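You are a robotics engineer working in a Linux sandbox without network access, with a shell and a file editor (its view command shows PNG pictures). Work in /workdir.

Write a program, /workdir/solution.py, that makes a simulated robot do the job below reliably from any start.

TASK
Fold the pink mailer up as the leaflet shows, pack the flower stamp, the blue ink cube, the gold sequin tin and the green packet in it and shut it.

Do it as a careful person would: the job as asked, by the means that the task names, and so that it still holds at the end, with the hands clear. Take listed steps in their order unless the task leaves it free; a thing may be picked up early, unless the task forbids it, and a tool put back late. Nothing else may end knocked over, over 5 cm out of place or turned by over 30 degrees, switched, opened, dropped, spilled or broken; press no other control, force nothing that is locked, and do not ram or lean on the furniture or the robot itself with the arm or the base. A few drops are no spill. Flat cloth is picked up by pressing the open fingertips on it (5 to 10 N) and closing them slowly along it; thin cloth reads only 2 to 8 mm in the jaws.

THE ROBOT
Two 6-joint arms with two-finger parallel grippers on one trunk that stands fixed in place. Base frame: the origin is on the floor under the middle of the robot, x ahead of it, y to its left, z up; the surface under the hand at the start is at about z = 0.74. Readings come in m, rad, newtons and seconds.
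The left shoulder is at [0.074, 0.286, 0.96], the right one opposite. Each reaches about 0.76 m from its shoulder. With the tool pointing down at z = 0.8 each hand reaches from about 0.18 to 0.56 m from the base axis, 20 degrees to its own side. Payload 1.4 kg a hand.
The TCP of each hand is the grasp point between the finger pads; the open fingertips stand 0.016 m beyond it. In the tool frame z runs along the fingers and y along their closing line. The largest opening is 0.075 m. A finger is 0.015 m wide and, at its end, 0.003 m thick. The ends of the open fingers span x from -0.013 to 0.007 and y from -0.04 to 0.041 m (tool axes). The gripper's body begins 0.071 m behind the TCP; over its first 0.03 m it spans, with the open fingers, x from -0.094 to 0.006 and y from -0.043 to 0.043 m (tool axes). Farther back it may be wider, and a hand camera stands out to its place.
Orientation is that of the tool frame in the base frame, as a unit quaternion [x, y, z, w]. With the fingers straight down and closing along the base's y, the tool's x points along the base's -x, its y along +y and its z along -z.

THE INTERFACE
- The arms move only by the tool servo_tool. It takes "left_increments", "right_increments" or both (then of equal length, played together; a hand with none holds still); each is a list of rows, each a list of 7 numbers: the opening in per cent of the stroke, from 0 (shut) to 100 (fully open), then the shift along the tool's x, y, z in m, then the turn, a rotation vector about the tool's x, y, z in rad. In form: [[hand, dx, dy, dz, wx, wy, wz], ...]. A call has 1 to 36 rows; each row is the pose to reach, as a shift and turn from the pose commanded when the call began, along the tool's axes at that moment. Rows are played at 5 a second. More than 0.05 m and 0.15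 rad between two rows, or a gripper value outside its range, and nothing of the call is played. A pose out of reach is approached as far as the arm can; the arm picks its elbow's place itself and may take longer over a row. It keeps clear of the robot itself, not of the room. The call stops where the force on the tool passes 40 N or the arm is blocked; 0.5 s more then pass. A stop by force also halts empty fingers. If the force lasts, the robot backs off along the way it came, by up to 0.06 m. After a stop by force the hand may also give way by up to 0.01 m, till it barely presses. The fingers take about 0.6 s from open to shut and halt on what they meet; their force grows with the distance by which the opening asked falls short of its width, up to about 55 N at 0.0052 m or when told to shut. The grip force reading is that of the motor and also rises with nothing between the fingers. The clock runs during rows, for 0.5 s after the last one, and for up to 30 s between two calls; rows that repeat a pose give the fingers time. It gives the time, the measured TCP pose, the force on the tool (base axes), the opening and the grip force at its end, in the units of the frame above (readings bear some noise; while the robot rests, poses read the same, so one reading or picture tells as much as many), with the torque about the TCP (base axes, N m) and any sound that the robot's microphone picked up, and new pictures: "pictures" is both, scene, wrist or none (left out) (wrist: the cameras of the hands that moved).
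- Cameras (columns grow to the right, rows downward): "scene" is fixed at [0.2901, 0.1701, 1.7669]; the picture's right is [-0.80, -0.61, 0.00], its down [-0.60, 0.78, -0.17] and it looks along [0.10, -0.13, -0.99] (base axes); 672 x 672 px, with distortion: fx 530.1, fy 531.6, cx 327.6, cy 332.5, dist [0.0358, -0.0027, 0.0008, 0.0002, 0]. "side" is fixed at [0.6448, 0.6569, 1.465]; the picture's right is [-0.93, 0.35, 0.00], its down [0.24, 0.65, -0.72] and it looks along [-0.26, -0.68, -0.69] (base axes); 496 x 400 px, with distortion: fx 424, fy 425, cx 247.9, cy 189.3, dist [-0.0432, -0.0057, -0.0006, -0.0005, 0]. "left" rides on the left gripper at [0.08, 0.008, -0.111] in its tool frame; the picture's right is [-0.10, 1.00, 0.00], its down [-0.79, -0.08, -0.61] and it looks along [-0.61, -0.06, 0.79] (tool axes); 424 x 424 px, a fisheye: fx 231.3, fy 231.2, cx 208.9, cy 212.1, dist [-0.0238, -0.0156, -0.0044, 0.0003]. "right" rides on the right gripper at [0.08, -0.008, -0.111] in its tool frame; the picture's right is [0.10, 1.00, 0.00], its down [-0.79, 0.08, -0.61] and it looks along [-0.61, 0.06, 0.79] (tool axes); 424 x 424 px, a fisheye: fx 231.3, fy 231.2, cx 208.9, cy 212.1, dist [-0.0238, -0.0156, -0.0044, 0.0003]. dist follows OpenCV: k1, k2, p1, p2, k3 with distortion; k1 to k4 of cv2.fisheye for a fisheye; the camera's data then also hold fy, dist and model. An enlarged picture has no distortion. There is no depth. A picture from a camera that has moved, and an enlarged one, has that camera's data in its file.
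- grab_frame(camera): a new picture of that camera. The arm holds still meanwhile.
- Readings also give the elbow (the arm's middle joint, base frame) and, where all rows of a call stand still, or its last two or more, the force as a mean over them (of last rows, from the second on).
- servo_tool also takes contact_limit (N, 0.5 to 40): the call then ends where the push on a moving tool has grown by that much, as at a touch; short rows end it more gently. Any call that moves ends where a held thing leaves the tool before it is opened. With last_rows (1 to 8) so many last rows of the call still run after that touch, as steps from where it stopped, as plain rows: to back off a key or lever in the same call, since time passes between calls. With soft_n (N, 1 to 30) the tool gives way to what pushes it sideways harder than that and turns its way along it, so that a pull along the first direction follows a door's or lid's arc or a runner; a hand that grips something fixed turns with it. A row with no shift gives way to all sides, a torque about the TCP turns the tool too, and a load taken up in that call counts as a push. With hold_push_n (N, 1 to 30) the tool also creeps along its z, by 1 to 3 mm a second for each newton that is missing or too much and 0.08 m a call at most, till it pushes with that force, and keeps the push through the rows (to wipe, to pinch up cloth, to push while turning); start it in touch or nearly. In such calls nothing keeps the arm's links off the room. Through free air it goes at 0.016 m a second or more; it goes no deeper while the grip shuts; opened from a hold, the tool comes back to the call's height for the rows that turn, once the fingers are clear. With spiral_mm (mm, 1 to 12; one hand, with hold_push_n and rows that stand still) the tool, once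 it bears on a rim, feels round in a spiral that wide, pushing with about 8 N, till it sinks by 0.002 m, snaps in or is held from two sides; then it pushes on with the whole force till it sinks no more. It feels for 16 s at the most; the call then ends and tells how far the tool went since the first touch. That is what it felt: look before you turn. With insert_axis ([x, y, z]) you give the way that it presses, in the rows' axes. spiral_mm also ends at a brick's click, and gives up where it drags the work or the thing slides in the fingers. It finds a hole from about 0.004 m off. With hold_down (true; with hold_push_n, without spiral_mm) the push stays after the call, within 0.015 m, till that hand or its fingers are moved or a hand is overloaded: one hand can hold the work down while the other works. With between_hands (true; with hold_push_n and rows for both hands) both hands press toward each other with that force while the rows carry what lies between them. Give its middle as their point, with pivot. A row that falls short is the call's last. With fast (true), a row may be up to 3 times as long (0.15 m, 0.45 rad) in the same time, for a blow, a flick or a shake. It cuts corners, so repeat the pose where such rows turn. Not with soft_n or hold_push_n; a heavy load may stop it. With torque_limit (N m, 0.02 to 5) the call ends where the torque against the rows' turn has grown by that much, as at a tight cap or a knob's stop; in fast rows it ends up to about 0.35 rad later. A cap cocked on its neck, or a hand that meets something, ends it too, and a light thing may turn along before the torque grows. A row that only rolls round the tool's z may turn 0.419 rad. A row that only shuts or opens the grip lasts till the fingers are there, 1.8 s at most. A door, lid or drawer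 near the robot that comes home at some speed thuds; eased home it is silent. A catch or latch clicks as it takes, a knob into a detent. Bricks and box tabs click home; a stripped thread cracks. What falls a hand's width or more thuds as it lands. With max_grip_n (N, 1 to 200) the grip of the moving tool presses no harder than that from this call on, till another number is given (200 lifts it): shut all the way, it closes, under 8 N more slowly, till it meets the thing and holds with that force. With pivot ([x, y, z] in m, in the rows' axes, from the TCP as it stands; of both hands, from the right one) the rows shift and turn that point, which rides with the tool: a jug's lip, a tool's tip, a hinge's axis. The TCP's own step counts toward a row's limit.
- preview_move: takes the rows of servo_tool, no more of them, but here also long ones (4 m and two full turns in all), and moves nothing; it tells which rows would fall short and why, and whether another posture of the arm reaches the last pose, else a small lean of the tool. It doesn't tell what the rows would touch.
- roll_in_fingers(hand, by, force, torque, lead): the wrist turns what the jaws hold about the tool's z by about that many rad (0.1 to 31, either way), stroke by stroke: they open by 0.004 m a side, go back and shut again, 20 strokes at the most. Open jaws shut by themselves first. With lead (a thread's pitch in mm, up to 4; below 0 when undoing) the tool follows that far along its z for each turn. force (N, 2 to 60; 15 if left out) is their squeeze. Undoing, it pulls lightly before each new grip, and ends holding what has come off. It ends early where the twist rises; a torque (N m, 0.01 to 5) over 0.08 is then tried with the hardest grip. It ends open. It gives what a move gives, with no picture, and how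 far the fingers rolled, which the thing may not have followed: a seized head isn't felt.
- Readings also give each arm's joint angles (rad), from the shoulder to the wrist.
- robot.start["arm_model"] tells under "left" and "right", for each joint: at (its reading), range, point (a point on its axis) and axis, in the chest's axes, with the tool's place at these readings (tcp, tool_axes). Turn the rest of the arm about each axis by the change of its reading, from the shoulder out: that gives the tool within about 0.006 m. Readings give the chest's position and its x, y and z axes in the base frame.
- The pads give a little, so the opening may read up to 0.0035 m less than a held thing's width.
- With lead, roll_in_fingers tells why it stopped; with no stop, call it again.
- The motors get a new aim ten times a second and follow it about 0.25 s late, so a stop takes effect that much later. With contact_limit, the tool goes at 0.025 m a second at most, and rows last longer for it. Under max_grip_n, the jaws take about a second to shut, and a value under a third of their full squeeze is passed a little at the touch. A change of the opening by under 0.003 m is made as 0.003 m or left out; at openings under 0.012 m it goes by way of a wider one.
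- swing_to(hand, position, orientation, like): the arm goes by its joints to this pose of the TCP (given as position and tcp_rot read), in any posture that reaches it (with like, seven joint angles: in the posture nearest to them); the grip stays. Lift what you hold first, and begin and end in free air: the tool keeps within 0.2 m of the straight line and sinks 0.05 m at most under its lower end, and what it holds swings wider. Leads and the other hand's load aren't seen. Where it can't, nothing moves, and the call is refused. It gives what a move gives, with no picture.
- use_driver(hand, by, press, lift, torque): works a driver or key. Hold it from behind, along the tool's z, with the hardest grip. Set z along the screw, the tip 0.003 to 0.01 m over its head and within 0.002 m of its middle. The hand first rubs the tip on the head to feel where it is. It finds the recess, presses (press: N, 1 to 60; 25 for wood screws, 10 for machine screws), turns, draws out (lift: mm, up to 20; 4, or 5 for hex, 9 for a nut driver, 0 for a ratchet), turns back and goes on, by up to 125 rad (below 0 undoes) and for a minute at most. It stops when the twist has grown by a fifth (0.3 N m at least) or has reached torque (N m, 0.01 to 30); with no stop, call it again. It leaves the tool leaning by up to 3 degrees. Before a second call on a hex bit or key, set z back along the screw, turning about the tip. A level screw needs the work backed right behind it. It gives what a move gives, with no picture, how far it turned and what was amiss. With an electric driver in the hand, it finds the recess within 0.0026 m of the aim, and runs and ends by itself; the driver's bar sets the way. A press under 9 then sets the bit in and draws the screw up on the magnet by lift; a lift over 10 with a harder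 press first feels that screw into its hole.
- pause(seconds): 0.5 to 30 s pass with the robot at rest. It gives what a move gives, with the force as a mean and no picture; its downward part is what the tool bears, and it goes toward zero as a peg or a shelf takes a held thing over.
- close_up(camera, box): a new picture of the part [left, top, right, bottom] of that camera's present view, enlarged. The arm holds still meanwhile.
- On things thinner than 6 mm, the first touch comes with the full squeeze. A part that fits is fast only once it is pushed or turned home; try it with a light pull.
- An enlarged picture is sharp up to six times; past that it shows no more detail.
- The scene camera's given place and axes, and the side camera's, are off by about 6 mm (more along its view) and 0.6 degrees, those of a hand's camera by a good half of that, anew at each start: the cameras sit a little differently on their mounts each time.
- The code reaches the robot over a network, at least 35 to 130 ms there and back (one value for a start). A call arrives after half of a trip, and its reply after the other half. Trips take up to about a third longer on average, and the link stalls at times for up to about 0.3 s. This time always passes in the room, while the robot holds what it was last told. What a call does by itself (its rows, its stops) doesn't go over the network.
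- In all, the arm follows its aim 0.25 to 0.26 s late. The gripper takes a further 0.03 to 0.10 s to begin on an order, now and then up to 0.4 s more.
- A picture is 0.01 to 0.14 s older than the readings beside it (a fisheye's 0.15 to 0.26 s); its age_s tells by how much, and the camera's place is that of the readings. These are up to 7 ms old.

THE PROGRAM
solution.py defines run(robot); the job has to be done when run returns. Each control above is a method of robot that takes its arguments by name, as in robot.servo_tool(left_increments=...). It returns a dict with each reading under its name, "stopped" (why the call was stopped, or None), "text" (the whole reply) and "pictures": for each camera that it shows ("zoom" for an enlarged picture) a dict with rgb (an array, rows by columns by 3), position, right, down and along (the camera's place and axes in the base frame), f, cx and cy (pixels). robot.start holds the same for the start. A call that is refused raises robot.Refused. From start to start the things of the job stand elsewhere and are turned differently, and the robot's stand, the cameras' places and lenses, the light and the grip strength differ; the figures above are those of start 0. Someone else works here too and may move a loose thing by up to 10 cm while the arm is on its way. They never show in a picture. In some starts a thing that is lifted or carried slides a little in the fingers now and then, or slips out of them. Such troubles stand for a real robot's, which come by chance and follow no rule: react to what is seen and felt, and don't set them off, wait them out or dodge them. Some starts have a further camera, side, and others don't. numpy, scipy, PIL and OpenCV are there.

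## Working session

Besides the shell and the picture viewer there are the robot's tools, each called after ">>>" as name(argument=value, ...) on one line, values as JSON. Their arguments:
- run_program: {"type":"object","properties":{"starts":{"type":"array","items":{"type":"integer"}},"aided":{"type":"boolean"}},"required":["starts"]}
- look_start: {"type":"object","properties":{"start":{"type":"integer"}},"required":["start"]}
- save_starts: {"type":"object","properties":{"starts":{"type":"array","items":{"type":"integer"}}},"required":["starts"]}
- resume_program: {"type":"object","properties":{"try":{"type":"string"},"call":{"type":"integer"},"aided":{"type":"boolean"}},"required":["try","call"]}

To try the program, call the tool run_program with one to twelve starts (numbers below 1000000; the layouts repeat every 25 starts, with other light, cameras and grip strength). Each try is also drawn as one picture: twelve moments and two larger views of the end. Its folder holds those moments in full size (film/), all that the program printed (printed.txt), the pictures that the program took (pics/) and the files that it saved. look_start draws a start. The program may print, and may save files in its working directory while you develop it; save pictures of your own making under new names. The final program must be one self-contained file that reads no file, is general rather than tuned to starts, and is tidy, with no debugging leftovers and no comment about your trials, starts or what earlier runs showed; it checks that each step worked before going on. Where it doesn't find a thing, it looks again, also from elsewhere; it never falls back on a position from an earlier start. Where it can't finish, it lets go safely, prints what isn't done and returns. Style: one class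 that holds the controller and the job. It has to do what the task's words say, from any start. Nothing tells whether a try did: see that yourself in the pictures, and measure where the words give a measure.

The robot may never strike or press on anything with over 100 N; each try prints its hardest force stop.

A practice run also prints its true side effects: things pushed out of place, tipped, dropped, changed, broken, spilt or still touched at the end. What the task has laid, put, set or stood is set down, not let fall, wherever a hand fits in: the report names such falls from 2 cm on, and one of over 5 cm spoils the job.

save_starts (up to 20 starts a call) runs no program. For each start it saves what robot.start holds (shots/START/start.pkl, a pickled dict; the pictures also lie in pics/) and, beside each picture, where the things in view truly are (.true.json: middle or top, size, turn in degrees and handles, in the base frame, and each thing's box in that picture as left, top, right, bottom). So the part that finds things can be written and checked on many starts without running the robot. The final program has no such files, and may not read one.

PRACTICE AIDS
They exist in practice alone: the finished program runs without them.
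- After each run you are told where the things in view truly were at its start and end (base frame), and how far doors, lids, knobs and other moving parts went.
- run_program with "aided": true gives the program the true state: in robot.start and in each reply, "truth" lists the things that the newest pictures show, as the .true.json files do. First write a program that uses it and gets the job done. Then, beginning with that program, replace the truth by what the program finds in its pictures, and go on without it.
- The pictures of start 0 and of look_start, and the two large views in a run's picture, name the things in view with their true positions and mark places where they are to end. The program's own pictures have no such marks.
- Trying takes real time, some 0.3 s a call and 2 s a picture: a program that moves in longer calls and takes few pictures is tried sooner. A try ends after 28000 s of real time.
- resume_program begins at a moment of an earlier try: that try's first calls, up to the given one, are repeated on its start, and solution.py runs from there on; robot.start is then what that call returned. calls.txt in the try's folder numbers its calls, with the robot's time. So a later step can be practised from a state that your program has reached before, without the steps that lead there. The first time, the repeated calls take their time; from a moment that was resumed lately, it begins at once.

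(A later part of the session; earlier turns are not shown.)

```bash
cd /workdir && cat src/d_fold.py
```

```text
    # ------------------------------------------------------- common actions

    def rest(self, *hands):
        """Takes hands to the mailer's sides, from where their cameras see it."""
        x, y, _ = self.box_place()
        pose = table_pose(np.clip(x, 380, 430), np.clip(y, 60, 200), 5)
        for hand in hands:
            self.use(hand, TIP)
        self.travel({hand: [self.in_base(hand, at((-10, 200, 130), Rz(-90) @ Ry(-30), FULL_GAP, NONE), pose)]
                     for hand in hands}, step=40, swing=8, grip=200)
        for hand in hands:
            self.regain_command(hand)

    def release(self, hand, back=50.0):
        """Opens a hand a little and draws it back along its fingers."""
        gap = min(FULL_GAP, max(self.gap(hand) + 6, 32.0))
        self.travel({hand: [at(push=NONE), at(gap=gap)]}, dwell=2, grip=200)
        self.withdraw(hand, back)

    def withdraw(self, hand, back):
        tip, turn = self.aim(hand)
        self.travel({hand: [at(push=NONE), at(tip - back * turn[:, 2])]})

    def let_go(self):
        """Clears both hands, the one that holds the mailer down last."""
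        for hand in sorted(HANDS, key=lambda hand: -self.pushes[hand][2]):
            for action in (self.release, self.rise, self.rest):
                try:
                    action(hand)
                except RuntimeError as trouble:
                    print(f"While letting go: {trouble}.")

    def rise(self, hand, height=115.0):
        tip = self.aim(hand)[0]
        self.travel({hand: [at(push=NONE), at(tip + Z * max(0.0, TABLE + height - tip[2]))]})

    def pinch(self, hand, way, grip, least=0.8, most=6.0):
        """Shuts a hand at the end of a way and checks what it holds."""
        self.go(hand, *way, at(gap=0), dwell=4, grip=grip)
        self.check_grip(hand, least, most)

    def tighten(self, hand, grip):
        """Grips card harder; where the squeeze does not rise, the fingers take hold anew."""
        self.go(hand, at(gap=0), dwell=2, grip=grip)
        if self.reading[f"{hand}_grasp_force"] < 0.6 * grip:
            self.go(hand, at(gap=6), dwell=2)
            self.pinch(hand, [], grip)

    def check_grip(self, hand, least=0.8, most=6.0):
        if not least < self.gap(hand) < most:
            raise RuntimeError(f"the {hand} hand does not hold the card")

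    def check_way(self, hand, most=17.0):
        if np.linalg.norm(self.spot(hand)[0] - self.aim(hand)[0]) > most:
            raise RuntimeError(f"the {hand} hand is held up")

    def bear_on(self, hand, place, turn, gap, force):
        """Stands a hand's fingertips on the mailer and leans on it."""
        self.use(hand, HEEL)
        self.go(hand, at(place + 30 * Z, turn, gap), at(place + 8 * Z))
        self.lean(hand, place, force)

    def lean(self, hand, place, force, way=-Z):
        push = 0.35 * force
        self.go(hand, at(place), at(push=push * way), step=5)
        for _ in range(4):
            lacking = force - self.borne(hand)
            if lacking < 0.17 * force:
                return
            push += min(8.0, 0.55 * lacking)
            self.go(hand, at(push=push * way))

    def slide(self, hands, place, drag=0.0):
        """Moves the mailer along the table with hands that hold it or bear on it."""
        start, (origin, axes) = self.box_place(), self.box_pose()
        change = np.r_[place[:2] - start[:2], wrapped(place[2] - start[2])]
        ways = {}
        for hand in hands:
            tip, turn = self.aim(hand)
            poses = [table_pose(*(start + t * change)) for t in sweep(0, 1, 0.125)[1:]]
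            way = [(shift + spin @ axes.T @ (tip - origin), spin @ axes.T @ turn) for shift, spin in poses]
            course = way[-1][0] - tip
            push = self.pushes[hand] + drag * course / (np.linalg.norm(course) + 2)
            ways[hand] = [at(*pose, push=push) for pose in way]
        self.travel(ways, step=12, swing=3, dwell=2)
        self.assume_place(place)

    def off_place(self, name):
        return np.linalg.norm((self.box_place() - self.places[name]) * (1.5, 1, 3))

    def best_place(self, wanted, options, footprint, start=None):
        """The option nearest the wanted place where a footprint, also on its way from start, is clear."""
        def cost(place):
            way = [place] if start is None else [start + t * (place - start) for t in (0.4, 0.7, 1.0)]
            room = min(self.clearance(stop, footprint) for stop in way)
            return np.linalg.norm((place - wanted) * (1.5, 1, 2)) + 12 * max(0.0, 15 - room)

        return min(map(np.array, options), key=cost)

    # --------------------------------------------------------- first steps

    def survey(self):
        """Finds the blank, learns how arms and cameras truly sit, and chooses where to work."""
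        self.travel({hand: [ASIDE[hand]] for hand in HANDS}, step=45, swing=8)
        for hand in HANDS:
            self.regain_command(hand)
        self.state, self.covariance = first_estimate()
        scene = self.picture("scene")
        self.assume_place(vec(400, 100, 0))
        self.assume_place(self.search_box(scene, sweep(-180, 176, 4)), 30)
        self.state, self.covariance, _ = self.fit([scene], (10, 6, 4, 3, 3))
        self.map_room(scene)
        x, y, _ = self.box_place()
        middle = vec(np.clip(x + 30, 370, 450), np.clip(y, 60, 160), TABLE + 110)
        for number, (lean, pitch, roll) in enumerate([(10, 10, 0), (10, 35, 60), (30, 20, -60), (-10, 30, 0)]):
            ways = {}
            for hand, mirror in MIRROR.items():
                tip = middle + mirror @ (170 * Y)
                facing = Rz(bearing(tip - self.chains[hand].points[0]))
                ways[hand] = [at(tip, facing @ mirror @ Rx(-lean) @ Ry(-pitch) @ Rz(-roll) @ mirror @ DOWN)]
            self.travel(ways, step=40, swing=8, dwell=1)
            if number == 0:
                for hand in HANDS:
                    self.fit_fingers(hand)
            pictures = [self.picture(camera) for camera in ("scene",) + HANDS]
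            self.follow_box(pictures[:1], 1.0)
            self.state, self.covariance, share = self.fit(pictures, (30, 30, 20, 14, 10, 6, 4, 3, 3))
            if share < 0.5:
                raise RuntimeError("the blank does not look as expected")
        self.choose_places()

    def choose_places(self):
        """Places to lay the blank, to fold its walls and to pack it, clear of the other things."""
        def rims(*names):
            return np.vstack([PANELS[name].rim for name in PANELS if name.endswith(names)])

        def patch(xs, ys):
            return np.array([(x, y, 0) for x in sweep(*xs, 15) for y in sweep(*ys, 15)])

        def in_reach(place):
            origin, axes = table_pose(*place)
            return np.linalg.norm((origin + axes @ vec(150, -50, 0) - self.chains["right"].points[0])[:2]) < 650

        sides, ys = rims("back_ear", "inner"), sweep(110, 190, 10)
        folding = np.vstack([sides, patch((-30, 20), (-262, 262)), patch((60, 185), (-140, 140))])
        fold = self.best_place(vec(410, 120, 7), itertools.product(sweep(400, 410, 5), ys, (7, 10)), folding)
        flat = np.vstack([sides, rims("tuck", "wing"), patch((150, 260), (140, 200))])
        options = filter(in_reach, itertools.product(sweep(325, 375, 10), ys, sweep(4, 20, 4)))
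        self.places = {
            "fold": fold,
            "flat": self.best_place(vec(365, fold[1], 8), options, flat, self.box_place()),
            "pack": self.best_place(vec(405, 60, 8), [(405, y, 8) for y in sweep(60, 90, 10)], patch((-65, 65), (-105, 105)))}

    def lay_out(self):
        """Slides the flat blank to its place under two fingertips."""
        place = self.places["flat"]
        for _ in range(4):
            now = self.box_place()
            if self.off_place("flat") < 24:
                return
            spot = min((vec(0, 150, 3), vec(90, 125, 3), vec(190, 105, 3)),
                       key=lambda spot: abs((now[0] + place[0]) / 2 + spot[0] - 440))
            turns = {}
            for hand in HANDS:
                self.use(hand, TIP)
                ends = [self.in_base(hand, at(spot), table_pose(*end))[0] for end in (now, place)]
                far = max(np.linalg.norm((end - self.chains[hand].points[0])[:2]) for end in ends)
                facing = Rz(bearing(sum(ends) / 2 - self.chains[hand].points[0]) - (now[2] + place[2]) / 2)
                turns[hand] = Rx(-8) @ MIRROR[hand] @ facing @ MIRROR[hand] @ Ry(-np.interp(far, (400, 650), (0, 44)))
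            self.together({hand: [at(spot + 60 * Z, turns[hand], 0)] for hand in HANDS}, step=40, swing=8, dwell=1)
            self.look()
            if np.linalg.norm(self.box_place() - now) > 12:
                continue
            self.together({hand: [at(spot + 9 * Z)] for hand in HANDS})
            self.together({hand: [at(spot), at(push=-7 * Z)] for hand in HANDS}, step=5, dwell=1)
            self.slide(HANDS, place, 3.5)
            self.together({hand: [at(push=NONE), at(spot + 90 * Z, gap=FULL_GAP)] for hand in HANDS}, dwell=1)
            self.look()
        raise RuntimeError("the blank does not stay under the fingers")

    # ---------------------------------------------------- front and back wall

    def raise_wing(self, force):
        """Pushes the left wing up by its edge, while the right hand bears on the lid."""
        hinge, length, gap = WING_HINGE + 192 * X, 53.1, 41.0
        edge = hinge + length * Y
        self.use("left", pad_corner(Rx(-9) @ Ry(-12), Y, gap))
        turn = self.posture("left", (edge, hinge + 60 * Z), (Rx(-9) @ Ry(-pitch) for pitch in sweep(12, 40, 4)))
        self.go("left", at(edge + vec(0, 25, 45), turn, gap), dwell=1)
        self.look()
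        self.go("left", at(edge + vec(0, 5, 8)))
        self.go("left", at(edge + vec(0, 4, -2.5)), step=5, dwell=1)
        bearing_down = self.pushes["right"][2] * Z
        self.together({"left": [at(edge + vec(0, 4 - 4 * t, -2.5), push=-t * (force * Y + 6 * Z)) for t in (0.25, 0.5, 0.75, 1)],
                       "right": [at(push=bearing_down - 0.4 * t * force * Y) for t in (0.25, 0.5, 0.75, 1)]}, dwell=1)
        self.go("left", *(at(arc(hinge, Y, a, length, 1.5) + 3 * Z, push=-arc(NONE, Y, a, force) - max(0, 6 - 0.6 * a) * Z)
                          for a in sweep(5, 60, 5)), step=4)
        clear = arc(hinge, Y, 45, length + 12)
        self.together({"left": [at(clear, push=NONE), at(clear + vec(5, 40, 0))], "right": [at(push=bearing_down)]},
                      step=15, dwell=1)
        self.look(left_wing=(0, 48))

    def wing_grip(self, back=0.0, lid=0.0, wing=None, lift=0.0, push=None, gap=None, away=0.0):
        """The waypoint that holds the left wing; lift tips the blank up about its front wall."""
        high = np.interp(lift, (32, 70), (0, 1))
        wing = np.interp(back, (10, 90), (40, 2)) - 18 * high if wing is None else wing
        turn, shift = panel_pose("left_wing", back=back, lid=lid, left_wing=wing)
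        tip = FRONT_HINGE + Ry(-lift) @ (turn @ (WING_HINGE + vec(204, 43, 0)) + shift - FRONT_HINGE)
        turn = Ry(-lift) @ turn @ Rx(-90) @ Ry(np.interp(back, (5, 90), (-12, 52)) + 35 * high)
        return at(tip + away * turn[:, 2], turn, gap, push)

    def take_flat_wing(self):
        """Gets a handle on the flat blank."""
        self.lay_out()
        place = vec(150, 50, 3)
        facing = bearing(self.local("right", self.chains["right"].points[0]) - place) + 180
        self.use("right", HEEL)
        self.bear_on("right", place, self.posture("right", (place, place + 40 * Z), (
            Rz(facing) @ Ry(-pitch) for pitch in sweep(8, 48, 4))), FULL_GAP, 24)
        for force in (9, 11, 13):
            if self.angle("left_wing") < 13:
                self.raise_wing(force)
        if self.angle("left_wing") < 13:
            raise RuntimeError("the wing does not come up")
        turn, gap = self.wing_grip()[1], np.interp(self.angle("left_wing"), (13, 48), (30, 66))
        self.use("left", pad_corner(turn, Y, gap))
        self.go("left", at((196, 160, 45), turn, gap), at((196, 152, 5)))
        self.go("left", at((196, 120, 5)), step=10)
        self.use("left", PAD)
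        self.go("left", self.wing_grip(gap=9), step=8)
        self.pinch("left", [], 14)
        self.assume_angles({"left_wing": 38})

    def take_raised_wing(self):
        angles = [self.angle(name) for name in ("back", "lid", "left_wing")]
        self.use("left", PAD)
        self.go("left", self.wing_grip(*angles, gap=50, away=75), self.wing_grip(*angles))
        self.pinch("left", [], 14)

    def crease_front(self):
        """Tips the blank up over its front wall, which then stands off the table."""
        self.rise("right", 60)
        self.bear_on("right", vec(-95, 15, 3), Rx(-25) @ Rz(-90), 37, 24)
        self.go("left", *(self.wing_grip(min(5, a / 6), lift=a) for a in sweep(6, 70, 7)), step=20)
        self.go("left", *(self.wing_grip(5, lift=a) for a in (60, 50, 40, 32)), step=30)
        self.rise("right", 55)
        self.use("right", HEEL)
        self.together({"left": [self.wing_grip(5, lift=a) for a in (20, 10, 0)],
                       "right": [at((-85, 30, 75)), at((-50, 60, 90)), at((-5, 75, 90), Rz(-90) @ Ry(-42), 40)]}, step=20, dwell=1)
        self.check_grip("left")
        self.look(front=(0, 48))
        if self.angle("front") < 18:
            raise RuntimeError("the front wall does not stay off the table")

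    def raise_back(self):
        """Bends the back wall half up and takes the blank to the folding place."""
        self.bear_on("right", vec(-5, 42, 3), Rz(-90) @ Ry(-42), 8, 24)
        self.go("left", *(self.wing_grip(b, push=Ry(-b) @ Z * b / 70) for b in sweep(self.angle("back") + 10, 90, 10)), step=20)
        self.go("left", *(self.wing_grip(b, push=NONE) for b in sweep(80, 48, 11)), step=20)
        self.assume_angles({"back": 47, "lid": 0, "left_wing": 26})
        self.check_grip("left")
        self.go("right", at(push=-2 * Z))
        self.slide(HANDS, self.places["fold"])
        self.rise("right", 60)

    def back_by_grip(self):
        """The back wall's angle, told by where the left hand holds the lid while it leans back."""
        x, _, z = self.local("left", self.spot("left")[0]) - BACK_HINGE
        wall, lid, span = 63.2, 79.3, np.hypot(x, z)
        return bearing((x, z)) + np.degrees(np.arccos(min(1.0, (wall ** 2 + span ** 2 - lid ** 2) / (2 * wall * span))))

    def fold_back(self):
        """Folds the back wall far over by the left wing, so that it springs back to upright."""
        if self.angle("back") < 14:
            self.take_flat_wing()
        else:
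            self.take_raised_wing()
        if self.angle("front") < 18:
            self.crease_front()
        if self.angle("back") < 40 or self.off_place("fold") > 40:
            self.raise_back()
        self.use("right", HEEL)
        self.go("right", at((0, 205, 70), Rz(-90) @ Ry(-30), FULL_GAP), dwell=1)
        self.look(back=(30, 90))
        self.bear_on("right", vec(0, 212, 3), Rz(-90) @ Ry(-30), FULL_GAP, 27)
        self.go("left", *(self.wing_grip(b, push=Ry(-b) @ Z * b / 70) for b in sweep(self.angle("back"), 130, 10)), step=20)
        self.tighten("left", 45)
        self.go("left", *(self.wing_grip(*angles, push=-8 * Z) for angles in [(136, -12), (141, -26), (144, -38)]), step=8)
        for back in sweep(147, 175, 4):
            self.go("left", self.wing_grip(back, 100 - back, push=-10 * Z), dwell=1)
            if self.back_by_grip() > 154.5 or self.borne("left") > 27:
                break
        self.wait(7)
        self.check_grip("left")
        way = [(135, -35, 2), (118, -8, -10), (100, 12, -20), (90, 22, -28), (90, 22, -28), (85, 10, -12), (82, 0, 0)]
        self.go("left", *(self.wing_grip(*angles, push=NONE) for angles in way), step=20)
        self.release("left")
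        self.rise("right")
        self.rest(*HANDS)
        self.assume_angles({"back": 88, "lid": -19, "left_wing": 3, "left_back_ear": -32, "right_back_ear": -32}, 8)
        self.look(back=(60, 100), lid=(-36, 8))
        if self.angle("back") < 86.5:
            raise RuntimeError("the back wall does not stand")

    def fold_front(self):
        """Pushes the front wall far over, so that it springs back to upright."""
        hinge, turn, gap = FRONT_HINGE + 48 * Y, Rx(-33) @ Ry(-18) @ Rz(-90), 30.0

        def behind(angle, force):
            return at(arc(hinge, -X, angle, np.interp(angle, (20, 70), (56, 54)), 1.5) + 3 * Z,
                      push=Ry(angle) @ Z * force * np.interp(angle, (20, 60, 135), (0, 2, 3.5)))

        self.use("right", HEEL)
        self.together({"left": [at((-60, 150, 140), turn, gap)], "right": [at((10, 100, 110), Rz(-90) @ Ry(-42), 8)]})
        self.bear_on("right", vec(16, 42, 3), Rz(-90) @ Ry(-42), 8, 24)
        self.use("left", pad_corner(turn, -X, gap))
        start = self.angle("front")
        under = arc(hinge, -X, start, 62.8, 1.5) + vec(3, 0, -12)
        self.go("left", at(under + vec(-22, 0, 30)), at(under - 16 * X))
        self.go("left", at(under), step=6)
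        self.go("left", *(behind(a, 1) for a in sweep(start - 5, 142, 9)), step=10, dwell=1)
        for far in sweep(147, 171, 4):
            self.go("left", behind(far, 1), dwell=1)
            x, _, z = self.local("left", self.spot("left")[0]) - hinge
            if bearing((-x, z)) > 155 or self.borne("left") > 25:
                break
        self.wait(7)
        self.go("left", *(behind(a, 0) for a in sweep(far, 70, 14)), at(arc(hinge, -X, 60, 80, 14) + 10 * Z), step=15)
        self.rise("right")
        self.go("left", at((-60, 190, 130)))
        self.rest(*HANDS)
        self.assume_angles({"front": 88, "left_front_ear": -38, "right_front_ear": -38}, 8)
        self.look(front=(40, 100))
        if self.angle("front") < 80:
            raise RuntimeError("the front wall does not stand")

    # --------------------------------------------------- ears and side walls

    def hold_front(self, hand):
        """Takes the mailer by its front wall; gives the grip's place and turn."""
        def on_wall(angle, y=55.0, z=32.0):
            return vec(-61.5 - z / np.tan(np.radians(angle)), y, z)

        wall, turn = self.angle("front"), Rz(-90) @ Ry(-35)
        self.use(hand, TIP)
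        self.go(hand, at(on_wall(80, 80, 105), turn, 40), at(on_wall(wall - 4, 65, 70)), at(on_wall(wall)))
        self.pinch(hand, [at(gap=20), at(on_wall(90), gap=8)], 30)
        self.go(hand, at(push=-4 * Z), dwell=1)
        self.assume_angles({"front": 90})
        return on_wall(90), turn

    def hold_side(self, hand):
        """Takes the mailer by a finished side wall; gives the grip's place and turn."""
        place, turn = vec(-8, 94.8, 30), Ry(-24)
        self.use(hand, TIP)
        self.go(hand, at(place + 70 * Z, turn, 32), at(place))
        self.pinch(hand, [at(gap=14)], 30, 5, 13)
        self.go(hand, at(push=-4 * Z), dwell=1)
        return place, turn

    def fold_ear(self, hand, wall):
        """Pushes an ear in and far round with the shut fingers, so that it springs back to square."""
        name, is_back = f"left_{wall}_ear", wall == "back"
        end, stands, far = (1 if is_back else -1), self.angle(wall), (148 if is_back else 146)

        def behind(angle, force=0.0, offset=NONE):
            leans = stands - is_back * np.interp(angle, (90, 150), (0, 12))
            turn, shift = panel_pose(name, **{wall: leans, name: angle})
            tip = turn @ vec(end * 91.5, 138.8, -4.5 if is_back else -2.5) + shift
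            tool = (Rx(-np.interp(angle, (60, 100, 135), (50, 25, 8)))
                    @ Ry(-np.interp(angle, (0, 60, 100, 135), (15, 45, 45, 39))) if is_back else Rz(-90) @ Ry(-33))
            return at(np.maximum(tip, (-np.inf, -np.inf, 24)) + offset, tool, 0, force * turn[:, 2])

        way_in = [(18, 70, 75), (18, 40, 10), (14, 0, 0)] if is_back else [(-18, 30, 75), (-18, 10, 10), (-14, 0, 0)]
        self.use(hand, TIP)
        self.go(hand, *(behind(-45, 0, offset) for offset in way_in))
        self.go(hand, *(behind(a, 1) for a in sweep(-45, 90, 15)), *(behind(a, 1.3) for a in sweep(102, far, 12)), step=15, dwell=1)
        self.wait(5)
        self.go(hand, *(behind(a) for a in sweep(far, 70, 16)[1:]), behind(70, 0, (0, 15, 10)), behind(70, 0, (0, 25, 75)))
        self.assume_angles({f"{hand}_{wall}_ear": 88})

    def fold_ears(self, hand):
        holder, ears = OTHER[hand], {wall: f"{hand}_{wall}_ear" for wall in ("front", "back")}
        self.hold_front(holder)
        if self.off_place("fold") > 30:
            self.slide([holder], self.places["fold"])
        self.look()
        for wall, ear in ears.items():
            if self.angle(ear) < 55:
                self.fold_ear(hand, wall)
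        self.rest(hand)
        self.release(holder, 70)
        self.rest(holder)
        self.look(back=(56, 100), **{ear: (-48, 100) for ear in ears.values()})
        if min(map(self.angle, ears.values())) < 55:
            raise RuntimeError(f"the {hand} ears are not in")

    def right_back(self, hand):
        """Pushes the back wall upright where the ears have pulled it back, passing under the wing and over the goods."""
        def behind(angle, out=0.0, force=0.0):
            return at(arc(BACK_HINGE + (83 + out) * Y, X, angle, np.interp(angle, (45, 70, 90), (62, 45, 40)), 3),
                      Rx(-70) @ Ry(-12), 0, -force * X)

        self.use(hand, HEEL)
        self.go(hand, behind(45, 85))
        self.go(hand, behind(45), step=15)
        self.go(hand, *(behind(a, force=2) for a in sweep(55, 96, 11)), step=10, dwell=1)
        self.go(hand, behind(65), behind(65, 85))
        self.assume_angles({"back": 88})

    def side_waypoint(self, y, z, lean, gap=0.0, pitch=24.0):
        """A waypoint at a side wall, for the pad of the finger nearer the mailer's middle."""
        turn = Rx(-lean) @ Ry(-pitch)
        return at(vec(-8, y, z) + turn @ Y * gap / 2, turn, gap)

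    def roll_side(self, hand, grip):
        """Tips the mailer to get a finger under a side flap, raises it and rolls its end inward."""
        def tipped(angle, force=0.0):
            return at(98.2 * Y + Rx(-angle) @ (grip[0] - 98.2 * Y), Rx(-angle) @ grip[1], push=-force * Z)

        def raising(angle):
            _, y, z = arc(SIDE_HINGE, Y, angle, 116 - angle / 45, angle / 22.5)
            return self.side_waypoint(y, z, 42, 0, np.interp(angle, (0, 60), (10, 24)))

        def rolling(angle):
            crest = vec(0, 98.2, 64.6) + Rx(min(90, 0.65 * angle)) @ Z * 6.8
            _, y, z = arc(crest, Y, 90 + angle, 44, np.interp(angle, (0, 90, 180), (4, 2.5, 1.5)))
            lean = np.interp(angle, (0, 70, 110, 160), (42, 20, 15, 0))
            outside = (np.interp(angle, (95, 130, 170), (114, 102, 99.7)) - y) / np.cos(np.radians(lean))
            return self.side_waypoint(y, z, lean, np.interp(angle, (10, 70), (0, 70)) if angle < 95 else outside)

        def scooping(angle, lean, away=0.0):
            """For the open hand, whose outer finger lifts a flap that has been rolled before and has sprung back."""
            _, y, z = arc(SIDE_HINGE, Y, angle, 52, 2) + Rx(-lean) @ vec(0, -FULL_GAP, away)
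            return self.side_waypoint(y, z, lean, FULL_GAP, 15)

        holder, under = OTHER[hand], max(10.0, self.angle(f"{hand}_outer") - 14)
        self.use(hand, TIP)
        if self.angle(f"{hand}_top") + self.angle(f"{hand}_inner") < 50:
            self.go(hand, *(self.side_waypoint(250, z, 42, 0, 10) for z in (90, 12)))
            self.go(holder, tipped(7), swing=3.5)
            self.go(hand, self.side_waypoint(214, 9, 42, 0, 10), step=10)
            self.go(holder, tipped(0), tipped(0, 5), swing=2.3)
            self.go(hand, *map(raising, sweep(13, 90, 9)), *map(rolling, sweep(15, 62, 8)), step=10)
        else:
            self.go(hand, scooping(under, 36, 90), scooping(under, 36))
            self.go(hand, *(scooping(a, 48) for a in sweep(under + 6, 84, 9)), step=10)
        self.go(hand, *map(rolling, sweep(70, 150, 8)), step=8)
        self.assume_angles({f"{hand}_outer": 40, f"{hand}_top": 50, f"{hand}_inner": 58}, 10)

    def squeeze_side(self, hand):
        """Shuts the fingers on a rolled side wall while they rub upward, which lifts its tabs over the base."""
        for _ in range(3):
            self.go(hand, self.side_waypoint(80.8, 22, 0, 30), step=8, dwell=1, grip=200)
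            self.go(hand, *(self.side_waypoint(*pad, 0, gap) for pad, gap in
                            [((82.8, 27), 25), ((84.8, 32), 20), ((86.8, 36), 16), ((89.8, 39), 10), ((93.8, 40), 0)]),
                    dwell=3, grip=55)
            if self.gap(hand) < 12:
                break
            self.go(hand, self.side_waypoint(78.8, 40, 0, 32), dwell=1, grip=200)
        self.check_grip(hand, 5, 12)

    def draw_down(self, hand, clicks):
        """Draws a squeezed side wall down into its slots and lets go of it; gives the wall's y as it was felt."""
        start = self.local(hand, self.spot(hand)[0])[2]
        self.go(hand, self.side_waypoint(93.8, start, 0), dwell=3, grip=14)
        for z in sweep(start - 3, start - 24, 3):
            if self.clicks >= clicks + 2 or self.borne(hand) > 24:
                break
            self.go(hand, self.side_waypoint(93.8, z, 0), dwell=1)
        self.go(hand, self.side_waypoint(93.8, self.local(hand, self.spot(hand)[0])[2], 0), dwell=1)
        wall = self.local(hand, self.spot(hand)[0])[1]
        self.go(hand, self.side_waypoint(wall - 15, 20, 0, 30), dwell=2, grip=200)
        self.go(hand, self.side_waypoint(wall - 15, 100, 0, 30))
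        self.regain_command(hand)
        return wall

    def press_top(self, hand, wall):
        """Presses a side wall's top down level, with the fingertips' edge across it."""
        place = vec(-4, wall - 3, 0)
        self.use(hand, TIP)
        turn = self.posture(hand, (place + 55 * Z, place + 100 * Z), (Ry(-pitch) @ Rz(-90) for pitch in sweep(4, 44, 4)))
        self.go(hand, at(place + 100 * Z, turn, 0), at(place + 76 * Z))
        for z in sweep(68, 44, 3):
            self.go(hand, at(place + z * Z), dwell=1)
            if self.borne(hand) > 22:
                break
        self.go(hand, at(place + 100 * Z))

    def fold_side(self, hand):
        holder = OTHER[hand]
        grip = self.hold_side(holder) if self.locked else self.hold_front(holder)
        self.look(back=(56, 100))
        if self.angle("back") < 84:
            self.right_back(hand)
        self.roll_side(hand, grip)
        clicks = self.clicks
        self.squeeze_side(hand)
        self.press_top(hand, self.draw_down(hand, clicks))
        if self.clicks == clicks:
            raise RuntimeError(f"the {hand} wall's tabs did not click")
        self.locked |= {"front", "back", *(f"{hand}_{part}" for part in ("outer", "top", "inner", "front_ear", "back_ear"))}
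        self.rest(hand)
        self.release(holder, 70)
        self.rest(holder)
        self.look()

    def bring_near(self):
        """Slides the box to where the right hand reaches all of it."""
        for _ in range(3):
            self.rest(*HANDS)
            self.look(lid=(-40, 8))
            if self.off_place("pack") < 25:
                return
            self.hold_side("right")
            self.go("right", at(push=NONE))
            self.slide(["right"], self.places["pack"])
            self.release("right", 70)
        raise RuntimeError("the box does not follow the hand")
```

```bash
cd /workdir && cat src/a_goods.py src/e_pack.py
```

```text
# --------------------------------------------------------------- the goods

# Colours are log(red / green), log(blue / green) and half the log of the lightness.
BLUE, LETTERS, GREEN, GOLD = (-0.24, 0.48, -0.13), (-0.1, 0.25, 0.05), (-0.3, -0.65, -0.18), (0.25, -0.65, -0.08)
WOOD, FLOWER, LABEL = (0.19, -0.33, 0.12), (0.28, -0.36, -0.5), (0.09, -0.17, 0.16)
SUPPORTS = {9.0: (0.19, -0.33, -0.03), 0.0: (-0.03, -0.14, -0.15), 3.0: (0.39, -0.03, -0.08)}
SHADE = (0.06, -0.08, -0.35)


def oblong(length, width):
    return vec((1, 1, 0), (-1, 1, 0), (-1, -1, 0), (1, -1, 0)) * (length / 2, width / 2, 0)


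def disc(width):
    return np.array([Rz(angle) @ X * width / 2 for angle in range(0, 360, 15)])


def posed(height, *marks):
    """One way a good can lie: its height, and the shapes and colours of its body and print from above."""
    body = marks[0][0]
    return SimpleNamespace(height=height, marks=marks, size=np.ptp(body, axis=0)[:2], round=len(body) > 4,
                           least_share=0.62 if len(marks) > 1 else 0.75)


def good(row, column, *marks, height=17.0):
    """A thing to pack: its slot in the box, its looks when upright, and when it has fallen on an edge or its face."""
    upright, colour = posed(height, *marks), marks[0][1]
    on_edge = [posed(tall, (oblong(long, height), colour)) for long, tall in set(itertools.permutations(upright.size))]
    return SimpleNamespace(row=row, column=column, pitch=40 if row > 0 else 15,
                           upright=upright, fallen=on_edge + [posed(height, marks[0])])


GOODS = {
    "flower stamp": good(1, 1, (oblong(50, 36), WOOD), (disc(21), FLOWER), (disc(6), WOOD)),
    "blue ink cube": good(1, -1, (oblong(36, 36), BLUE), (disc(22), LETTERS)),
    "gold sequin tin": good(-1, 1, (disc(46), GOLD), (disc(35), LABEL)),
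    "green packet": good(-1, -1, (oblong(54, 36), GREEN), (oblong(46, 28), LABEL)),
}


def tints(colour):
    red, green, blue = np.log(colour + 8).transpose(2, 0, 1)
    return np.dstack([red - green, blue - green, (red + green + blue) / 6])


def likeness(shape, yaw, support, foot, pitch):
    """How a good looks on the level of its top, where its foot appears shifted."""
    half = int((np.hypot(*shape.size) / 2 + 1) / pitch)
    image = np.full((6 * half + 3, 6 * half + 3, 3), SUPPORTS[support], np.float32)
    marks = [(outline @ Rz(yaw).T, colour) for outline, colour in shape.marks]
    body, colour = marks[0]
    for outline, colour in [(np.vstack([body, body + foot]), np.add(colour, SHADE))] + marks:
        pixels = outline[:, 1::-1] * 3 / pitch + 3 * half + 1
        fill(image, cv2.convexHull(pixels.astype(np.float32))[:, 0], tuple(colour))
    return cv2.GaussianBlur(cv2.resize(image, None, fx=1 / 3, fy=1 / 3, interpolation=cv2.INTER_AREA), (0, 0), 2.4 / pitch)


def match_good(view, shape, support, middle, reach, pitch, yaws):
    """The place around middle where a good fits a view best, with the share of its looks that is seen there."""
    xs, ys = (middle[i] + np.arange(-reach - 36, reach + 37, pitch) for i in range(2))
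    above = cv2.GaussianBlur(from_above(view, view["tints"], xs, ys, TABLE + support + shape.height), (0, 0), 1.2 / pitch)
    foot = (view["place"] - middle) * (1, 1, 0) * shape.height / (view["place"][2] - TABLE - support)
    models = [likeness(shape, yaw, support, foot, pitch) for yaw in yaws]
    half = len(models[0]) // 2
    mean, square = (cv2.blur(image, models[0].shape[:2])[half:-half, half:-half] for image in (above, above ** 2))
    off_colour = ((mean - models[0].mean((0, 1)))[..., :2] ** 2).sum(2)
    spread = np.sqrt((square - mean ** 2).sum(2) + 0.3 * off_colour + 0.003)
    scores = np.array([cv2.matchTemplate(above, model, cv2.TM_CCOEFF) / np.sqrt(model.var((0, 1)).sum())
                       for model in models]) / spread / (2 * half + 1) ** 2
    k, i, j = np.unravel_index(scores.argmax(), scores.shape)
    return SimpleNamespace(share=scores[k, i, j], shape=shape, yaw=yaws[k],
                           place=vec(xs[i + half], ys[j + half], TABLE + support))


def support_at(view, place):
    """The height of what lies round a place, told by its colour."""
    ring = sample(view["tints"], project(view, place + disc(80))[None], 0.0)[0]
    return min(SUPPORTS, key=lambda support: np.median(np.linalg.norm((ring - SUPPORTS[support])[:, :2], axis=1)))


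def locate(view, shape, middles, reach=100):
    """The best fit of a good within reach of any of some places."""
    rough = [match_good(view, shape, support, middle, reach, 3.0, range(0, 180, 20))
             for middle in middles for support in SUPPORTS]
    rough.sort(key=lambda one: -one.share)
    return max((match_good(view, shape, support_at(view, one.place), one.place, 18, 1.0, range(0, 180, 5))
                for one in rough[:3]), key=lambda one: one.share)


def hand_clearance(tip, turn, gap, points):
    """How far some points stay from the blocks that make up fingers, gripper and camera."""
    blocks = [((-20, 6), gap / 2 + 6, (0, 29)), ((-60, 6), gap / 2 + 12, (29, 42)), ((-92, 6), gap / 2 + 16, (42, 87)),
              ((-94, 35), 43, (87, 235)), ((0, 107), 25, (118, 140))]
    local = (points - tip) @ turn * (1, 1, -1)
    return min(np.maximum(vec(xs[0], -y, zs[0]) - local, local - vec(xs[1], y, zs[1])).max(1).min()
               for xs, y, zs in blocks)


WHOLE_TABLE = [vec(x, y, TABLE) for x in (240, 430, 620) for y in range(-500, 600, 190)]
ASIDE = {"left": at((300, 400, 980), DOWN, FULL_GAP), "right": at((280, -330, 980), DOWN, FULL_GAP)}
AHEAD = {"left": at((460, 400, 940), Ry(-15) @ DOWN, FULL_GAP), "right": at((470, -350, 940), Ry(-15) @ DOWN, FULL_GAP)}
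ABOVE = {"right": at((360, 40, 890), Rz(8) @ DOWN, FULL_GAP)}

    # -------------------------------------------------------------- packing

    def goods_view(self, camera):
        picture = self.picture(camera)
        return dict(self.view(picture), tints=tints(picture["colour"]))

    def see(self, name, view, shapes, middles):
        """Notes where a good lies, if a view shows it in one of some shapes near one of some places."""
        sight = np.inf if view["camera"] == "scene" else 330
        middles = [middle for middle in middles if np.linalg.norm((middle - view["place"])[:2]) < sight]
        if not middles:
            return False
        found = max((locate(view, shape, middles) for shape in shapes), key=lambda one: one.share)
        expected = name in self.goods and np.linalg.norm(found.place - self.goods[name].place) < 15
        if found.share < (0.5 if expected else found.shape.least_share):
            return False
        self.goods[name] = found
        return True

    def see_again(self, name, view):
        return name in self.goods and self.see(name, view, [self.goods[name].shape], [self.goods[name].place])

    def find(self, *names):
        """Looks for goods; for those that stay hidden also from elsewhere, and then as they may have fallen."""
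        views = []
        for poses in ({}, ASIDE, AHEAD, ABOVE):
            self.rest(*HANDS)
            if poses:
                self.travel({hand: [pose] for hand, pose in poses.items()}, step=45, swing=8, dwell=1)
            for camera in ("scene", "right", "left"):
                views.append(self.goods_view(camera))
                names = [name for name in names if not (self.see_again(name, views[-1])
                                                        or self.see(name, views[-1], [GOODS[name].upright], WHOLE_TABLE))]
                if not names:
                    return
        for name in names:
            if not (any(self.see(name, view, GOODS[name].fallen, WHOLE_TABLE) for view in views) or name in self.set_in):
                raise RuntimeError(f"the {name} cannot be seen")

    def is_inside(self, name):
        x, y, _ = self.local("left", self.goods[name].place)
        return abs(x) < 56 and abs(y) < 86

    def is_seated(self, name):
        """Whether a good lies in the box clear of where the tuck flap and the wings come down."""
        seen = self.goods[name]
        x, y, _ = self.local("left", seen.place + seen.shape.marks[0][0] @ Rz(seen.yaw).T).T
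        return self.is_inside(name) and x.min() > -54 and abs(y).max() < 83

    def box_points(self):
        return np.vstack([PANELS[name].rim @ turn.T + shift for name, (turn, shift) in self.panel_poses(self.state).items()])

    def choose_grip(self, name, box_points, hands=HANDS):
        """The best way to take a good: within reach, clear of box and other goods, and leaning as its slot asks."""
        seen, grips = self.goods[name], []
        others = [other.place + other.shape.height * Z + disc(max(other.shape.size))
                  for other in self.goods.values() if other is not seen]
        points = np.vstack([box_points - height * Z for height in (0, 45, 90)] + others)
        points = points[(np.linalg.norm((points - seen.place)[:, :2], axis=1) < 260) & (points[:, 2] > TABLE + 5)]
        for hand, yaw in itertools.product(hands, seen.yaw + np.arange(0, 360, 10)):
            off_course = abs(wrapped(yaw - bearing(seen.place - self.chains[hand].points[0])))
            askew = 0 if seen.shape.round else abs((yaw - seen.yaw + 45) % 90 - 45)
            if askew > 20 or off_course > 75 or (MIRROR[hand] @ seen.place)[1] < -130:
                continue
            gap = min(FULL_GAP, max(seen.shape.size) + 20 + askew / 2)
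            for pitch in sweep(0, 48, 4):
                height = 2.5 + 6 * np.sin(np.radians(pitch))
                tip, turn = seen.place + height * Z, Rz(yaw) @ Ry(-pitch) @ DOWN
                room = hand_clearance(tip, turn, gap, points) if len(points) else np.inf
                cramped = max(0, 8 - room) + max(0, 232 - (tip - 190 * turn[:, 2])[0])
                cost = 0.7 * abs(pitch - GOODS[name].pitch) + 1.5 * askew + 0.25 * off_course + 4 * cramped
                grips.append(SimpleNamespace(hand=hand, tip=tip, turn=turn, gap=gap, pitch=pitch,
                                             height=height, room=room, cost=cost))
        for hand in hands:
            self.use(hand, TIP)
        return next((grip for grip in sorted(grips, key=lambda grip: grip.cost)
                     if self.reaches(grip.hand, grip.tip, grip.turn, 3)), None)

    def go_round(self, hand, goal, **options):
        """Takes a hand to a waypoint in the base frame; once the lid stands, by a lane that passes its wing."""
        def in_lane(point):
            x, y, z = self.local(hand, point)
            return self.in_base(hand, at((min(x, 180), max(y, 250), z)))[0]

        lane = [at(in_lane(self.aim(hand)[0])), at(in_lane(goal[0]), *goal[1:])] if self.locked else []
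        self.travel({hand: lane + [goal]}, **options)

    def leave_goods(self, hand):
        self.rise(hand, 100)
        self.go_round(hand, self.in_base(hand, at((-10, 250, 130))))

    def approach(self, name):
        """Brings open fingers down round a good. Where it is not seen or felt to be, it is sought anew."""
        for number in range(6):
            grip, expected = self.choose_grip(name, self.box_points()), self.goods[name].place
            if grip is None:
                raise RuntimeError(f"the {name} is out of reach")
            self.rest(*HANDS)
            self.go_round(grip.hand, at(grip.tip + (60 + grip.pitch) * Z, grip.turn, grip.gap), swing=8, dwell=2)
            view = self.goods_view(grip.hand)
            seen = self.see_again(name, view)
            # The hand's slanted view tells little along its line of sight.
            sight, shift = expected - view["place"], self.goods[name].place - expected
            shift -= sight * (shift @ sight) / (sight @ sight)
            in_place = np.linalg.norm(shift) < 15
            if in_place and (seen or number > 1):
                grip.tip = grip.tip + shift * (1, 1, 0)
                self.travel({grip.hand: [at(grip.tip + 30 * Z), at(grip.tip + 12 * Z), at(grip.tip + 4 * Z), at(grip.tip)]},
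                            step=15, dwell=1)
                if self.borne(grip.hand) < 8 + 2 * number:
                    return grip
            self.leave_goods(grip.hand)
            if in_place:
                self.find(name)
        raise RuntimeError(f"the {name} is not where it is expected")

    def holds(self, grip):
        return max(12, grip.width - 8) < self.gap(grip.hand) < grip.width + 4

    def check_hold(self, grip):
        if not self.holds(grip):
            raise RuntimeError(f"the {grip.hand} hand does not hold the good")

    def set_down(self, grip, tip):
        """Lowers a held good till it bears, lets go of it and lifts the hand."""
        hand = grip.hand
        for height in (12, 5, 0, -3):
            self.travel({hand: [at(tip + height * Z)]}, step=8, dwell=1)
            if self.borne(hand) > 12:
                break
        self.check_hold(grip)
        self.travel({hand: [at(gap=min(FULL_GAP, grip.width + 9))]}, dwell=3, grip=200)
        self.rise(hand, 100)

    def carry(self, name, deliver):
        """Picks a good up and has it delivered; after trouble it is set down where it was taken."""
        grip = self.approach(name)
        hand = grip.hand
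        self.travel({hand: [at(gap=0)]}, dwell=5, grip=15)
        grip.width = self.gap(hand)
        grip.length = max(self.goods[name].shape.size, key=lambda side: abs(side - grip.width))
        try:
            self.check_hold(grip)
            self.travel({hand: [at(grip.tip + (85 if self.is_inside(name) and self.locked else 30) * Z)]}, step=15)
            self.check_hold(grip)
            deliver(name, grip)
        except RuntimeError:
            if self.holds(grip):
                self.rise(hand, 100)
                self.go_round(hand, at(grip.tip + 90 * Z, grip.turn))
                self.set_down(grip, grip.tip)
            self.leave_goods(hand)
            raise

    def park(self, name, grip):
        """Sets a held good down on a free spot on its hand's side."""
        wanted, options = {"left": ((340, 540), (sweep(320, 440, 20), sweep(520, 600, 20))),
                           "right": ((460, -280), (sweep(360, 560, 20), sweep(-400, -200, 20)))}[grip.hand]
        others = [other.place[:2] for its, other in self.goods.items() if its != name]
        free = [(x, y) for x, y in itertools.product(*options) if np.linalg.norm(vec(x, y) - others, axis=1).min() > 90]
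        x, y = min(free, key=lambda spot: np.linalg.norm(np.subtract(spot, wanted))
                   + 12 * max(0.0, 15 - self.clearance((*spot, 0), disc(100))))
        tip = vec(x, y, TABLE + grip.height)
        turn = Rz(bearing(tip - self.chains[grip.hand].points[0])) @ Ry(-min(grip.pitch, 40)) @ DOWN
        self.travel({grip.hand: [at(vec(440, (grip.tip[1] + y) / 2, tip[2] + 45)), at(tip + 30 * Z, turn)]})
        self.check_hold(grip)
        self.set_down(grip, tip)
        self.goods[name].place = vec(x, y, TABLE)

    def fetch_far_goods(self):
        """Moves goods aside that the raised lid would later shield from the hands."""
        origin, axes = table_pose(*self.places["pack"])
        poses = {name: panel_pose(name, back=90, lid=-25) for name in ("lid", "tuck", "left_wing", "right_wing")}
        lid = np.vstack([(PANELS[name].rim @ turn.T + shift) @ axes.T + origin for name, (turn, shift) in poses.items()])
        self.find(*GOODS)
        for name in sorted(GOODS, key=lambda name: self.goods[name].place[0]):
            side = "left" if self.goods[name].place[1] > origin[1] + 100 else "right"
            grip = self.choose_grip(name, lid, [side])
            if grip is None or grip.room < 0:
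                self.carry(name, self.park)
                self.find(name)

    def put_in(self, name, grip):
        """Takes a held good over the side wall and sets it down in its slot."""
        hand, good = grip.hand, GOODS[name]
        height = max(45, self.aim(hand)[0][2] - TABLE)
        self.go_round(hand, self.in_base(hand, at((-25, 220, height), Ry(-good.pitch))), dwell=1)
        self.check_hold(grip)
        self.look()
        slot = MIRROR[hand] @ vec(3 + good.row * (51 - grip.length / 2), 34 * good.column, 3 + grip.height)
        over = slot + vec(-10 * good.row, 0, 88)
        turn = self.posture(hand, (slot, over), (Rz(-yaw) @ Ry(-good.pitch - more) for more in (0, 5, 10) for yaw in (0, 8, 16)))
        self.go(hand, at((-25, 170, over[2]), turn), at(over * (0, 1, 1) - 25 * X), at(over))
        self.check_hold(grip)
        self.go(hand, at(over - 62 * Z), step=15)
        self.set_down(grip, self.in_base(hand, at(slot))[0])
        self.goods[name].place = self.in_base(hand, at(slot - grip.height * Z))[0]
        self.set_in.add(name)
        self.go(hand, at((-25, 100, 115)))

    def pack(self, name):
        """Puts a good in the box, and sets it right if it has come to lie in the lid's way or in another's slot."""
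        self.bring_near()
        self.find(name)
        if not self.is_seated(name):
            self.carry(name, self.put_in)
        elif name not in self.set_in:
            self.set_in.add(name)
            grip = self.choose_grip(name, self.box_points())
            if grip is not None and grip.room > 0:
                self.carry(name, self.put_in)
        self.find(name)
        if not self.is_seated(name):
            raise RuntimeError(f"the {name} does not lie well in the box")
```

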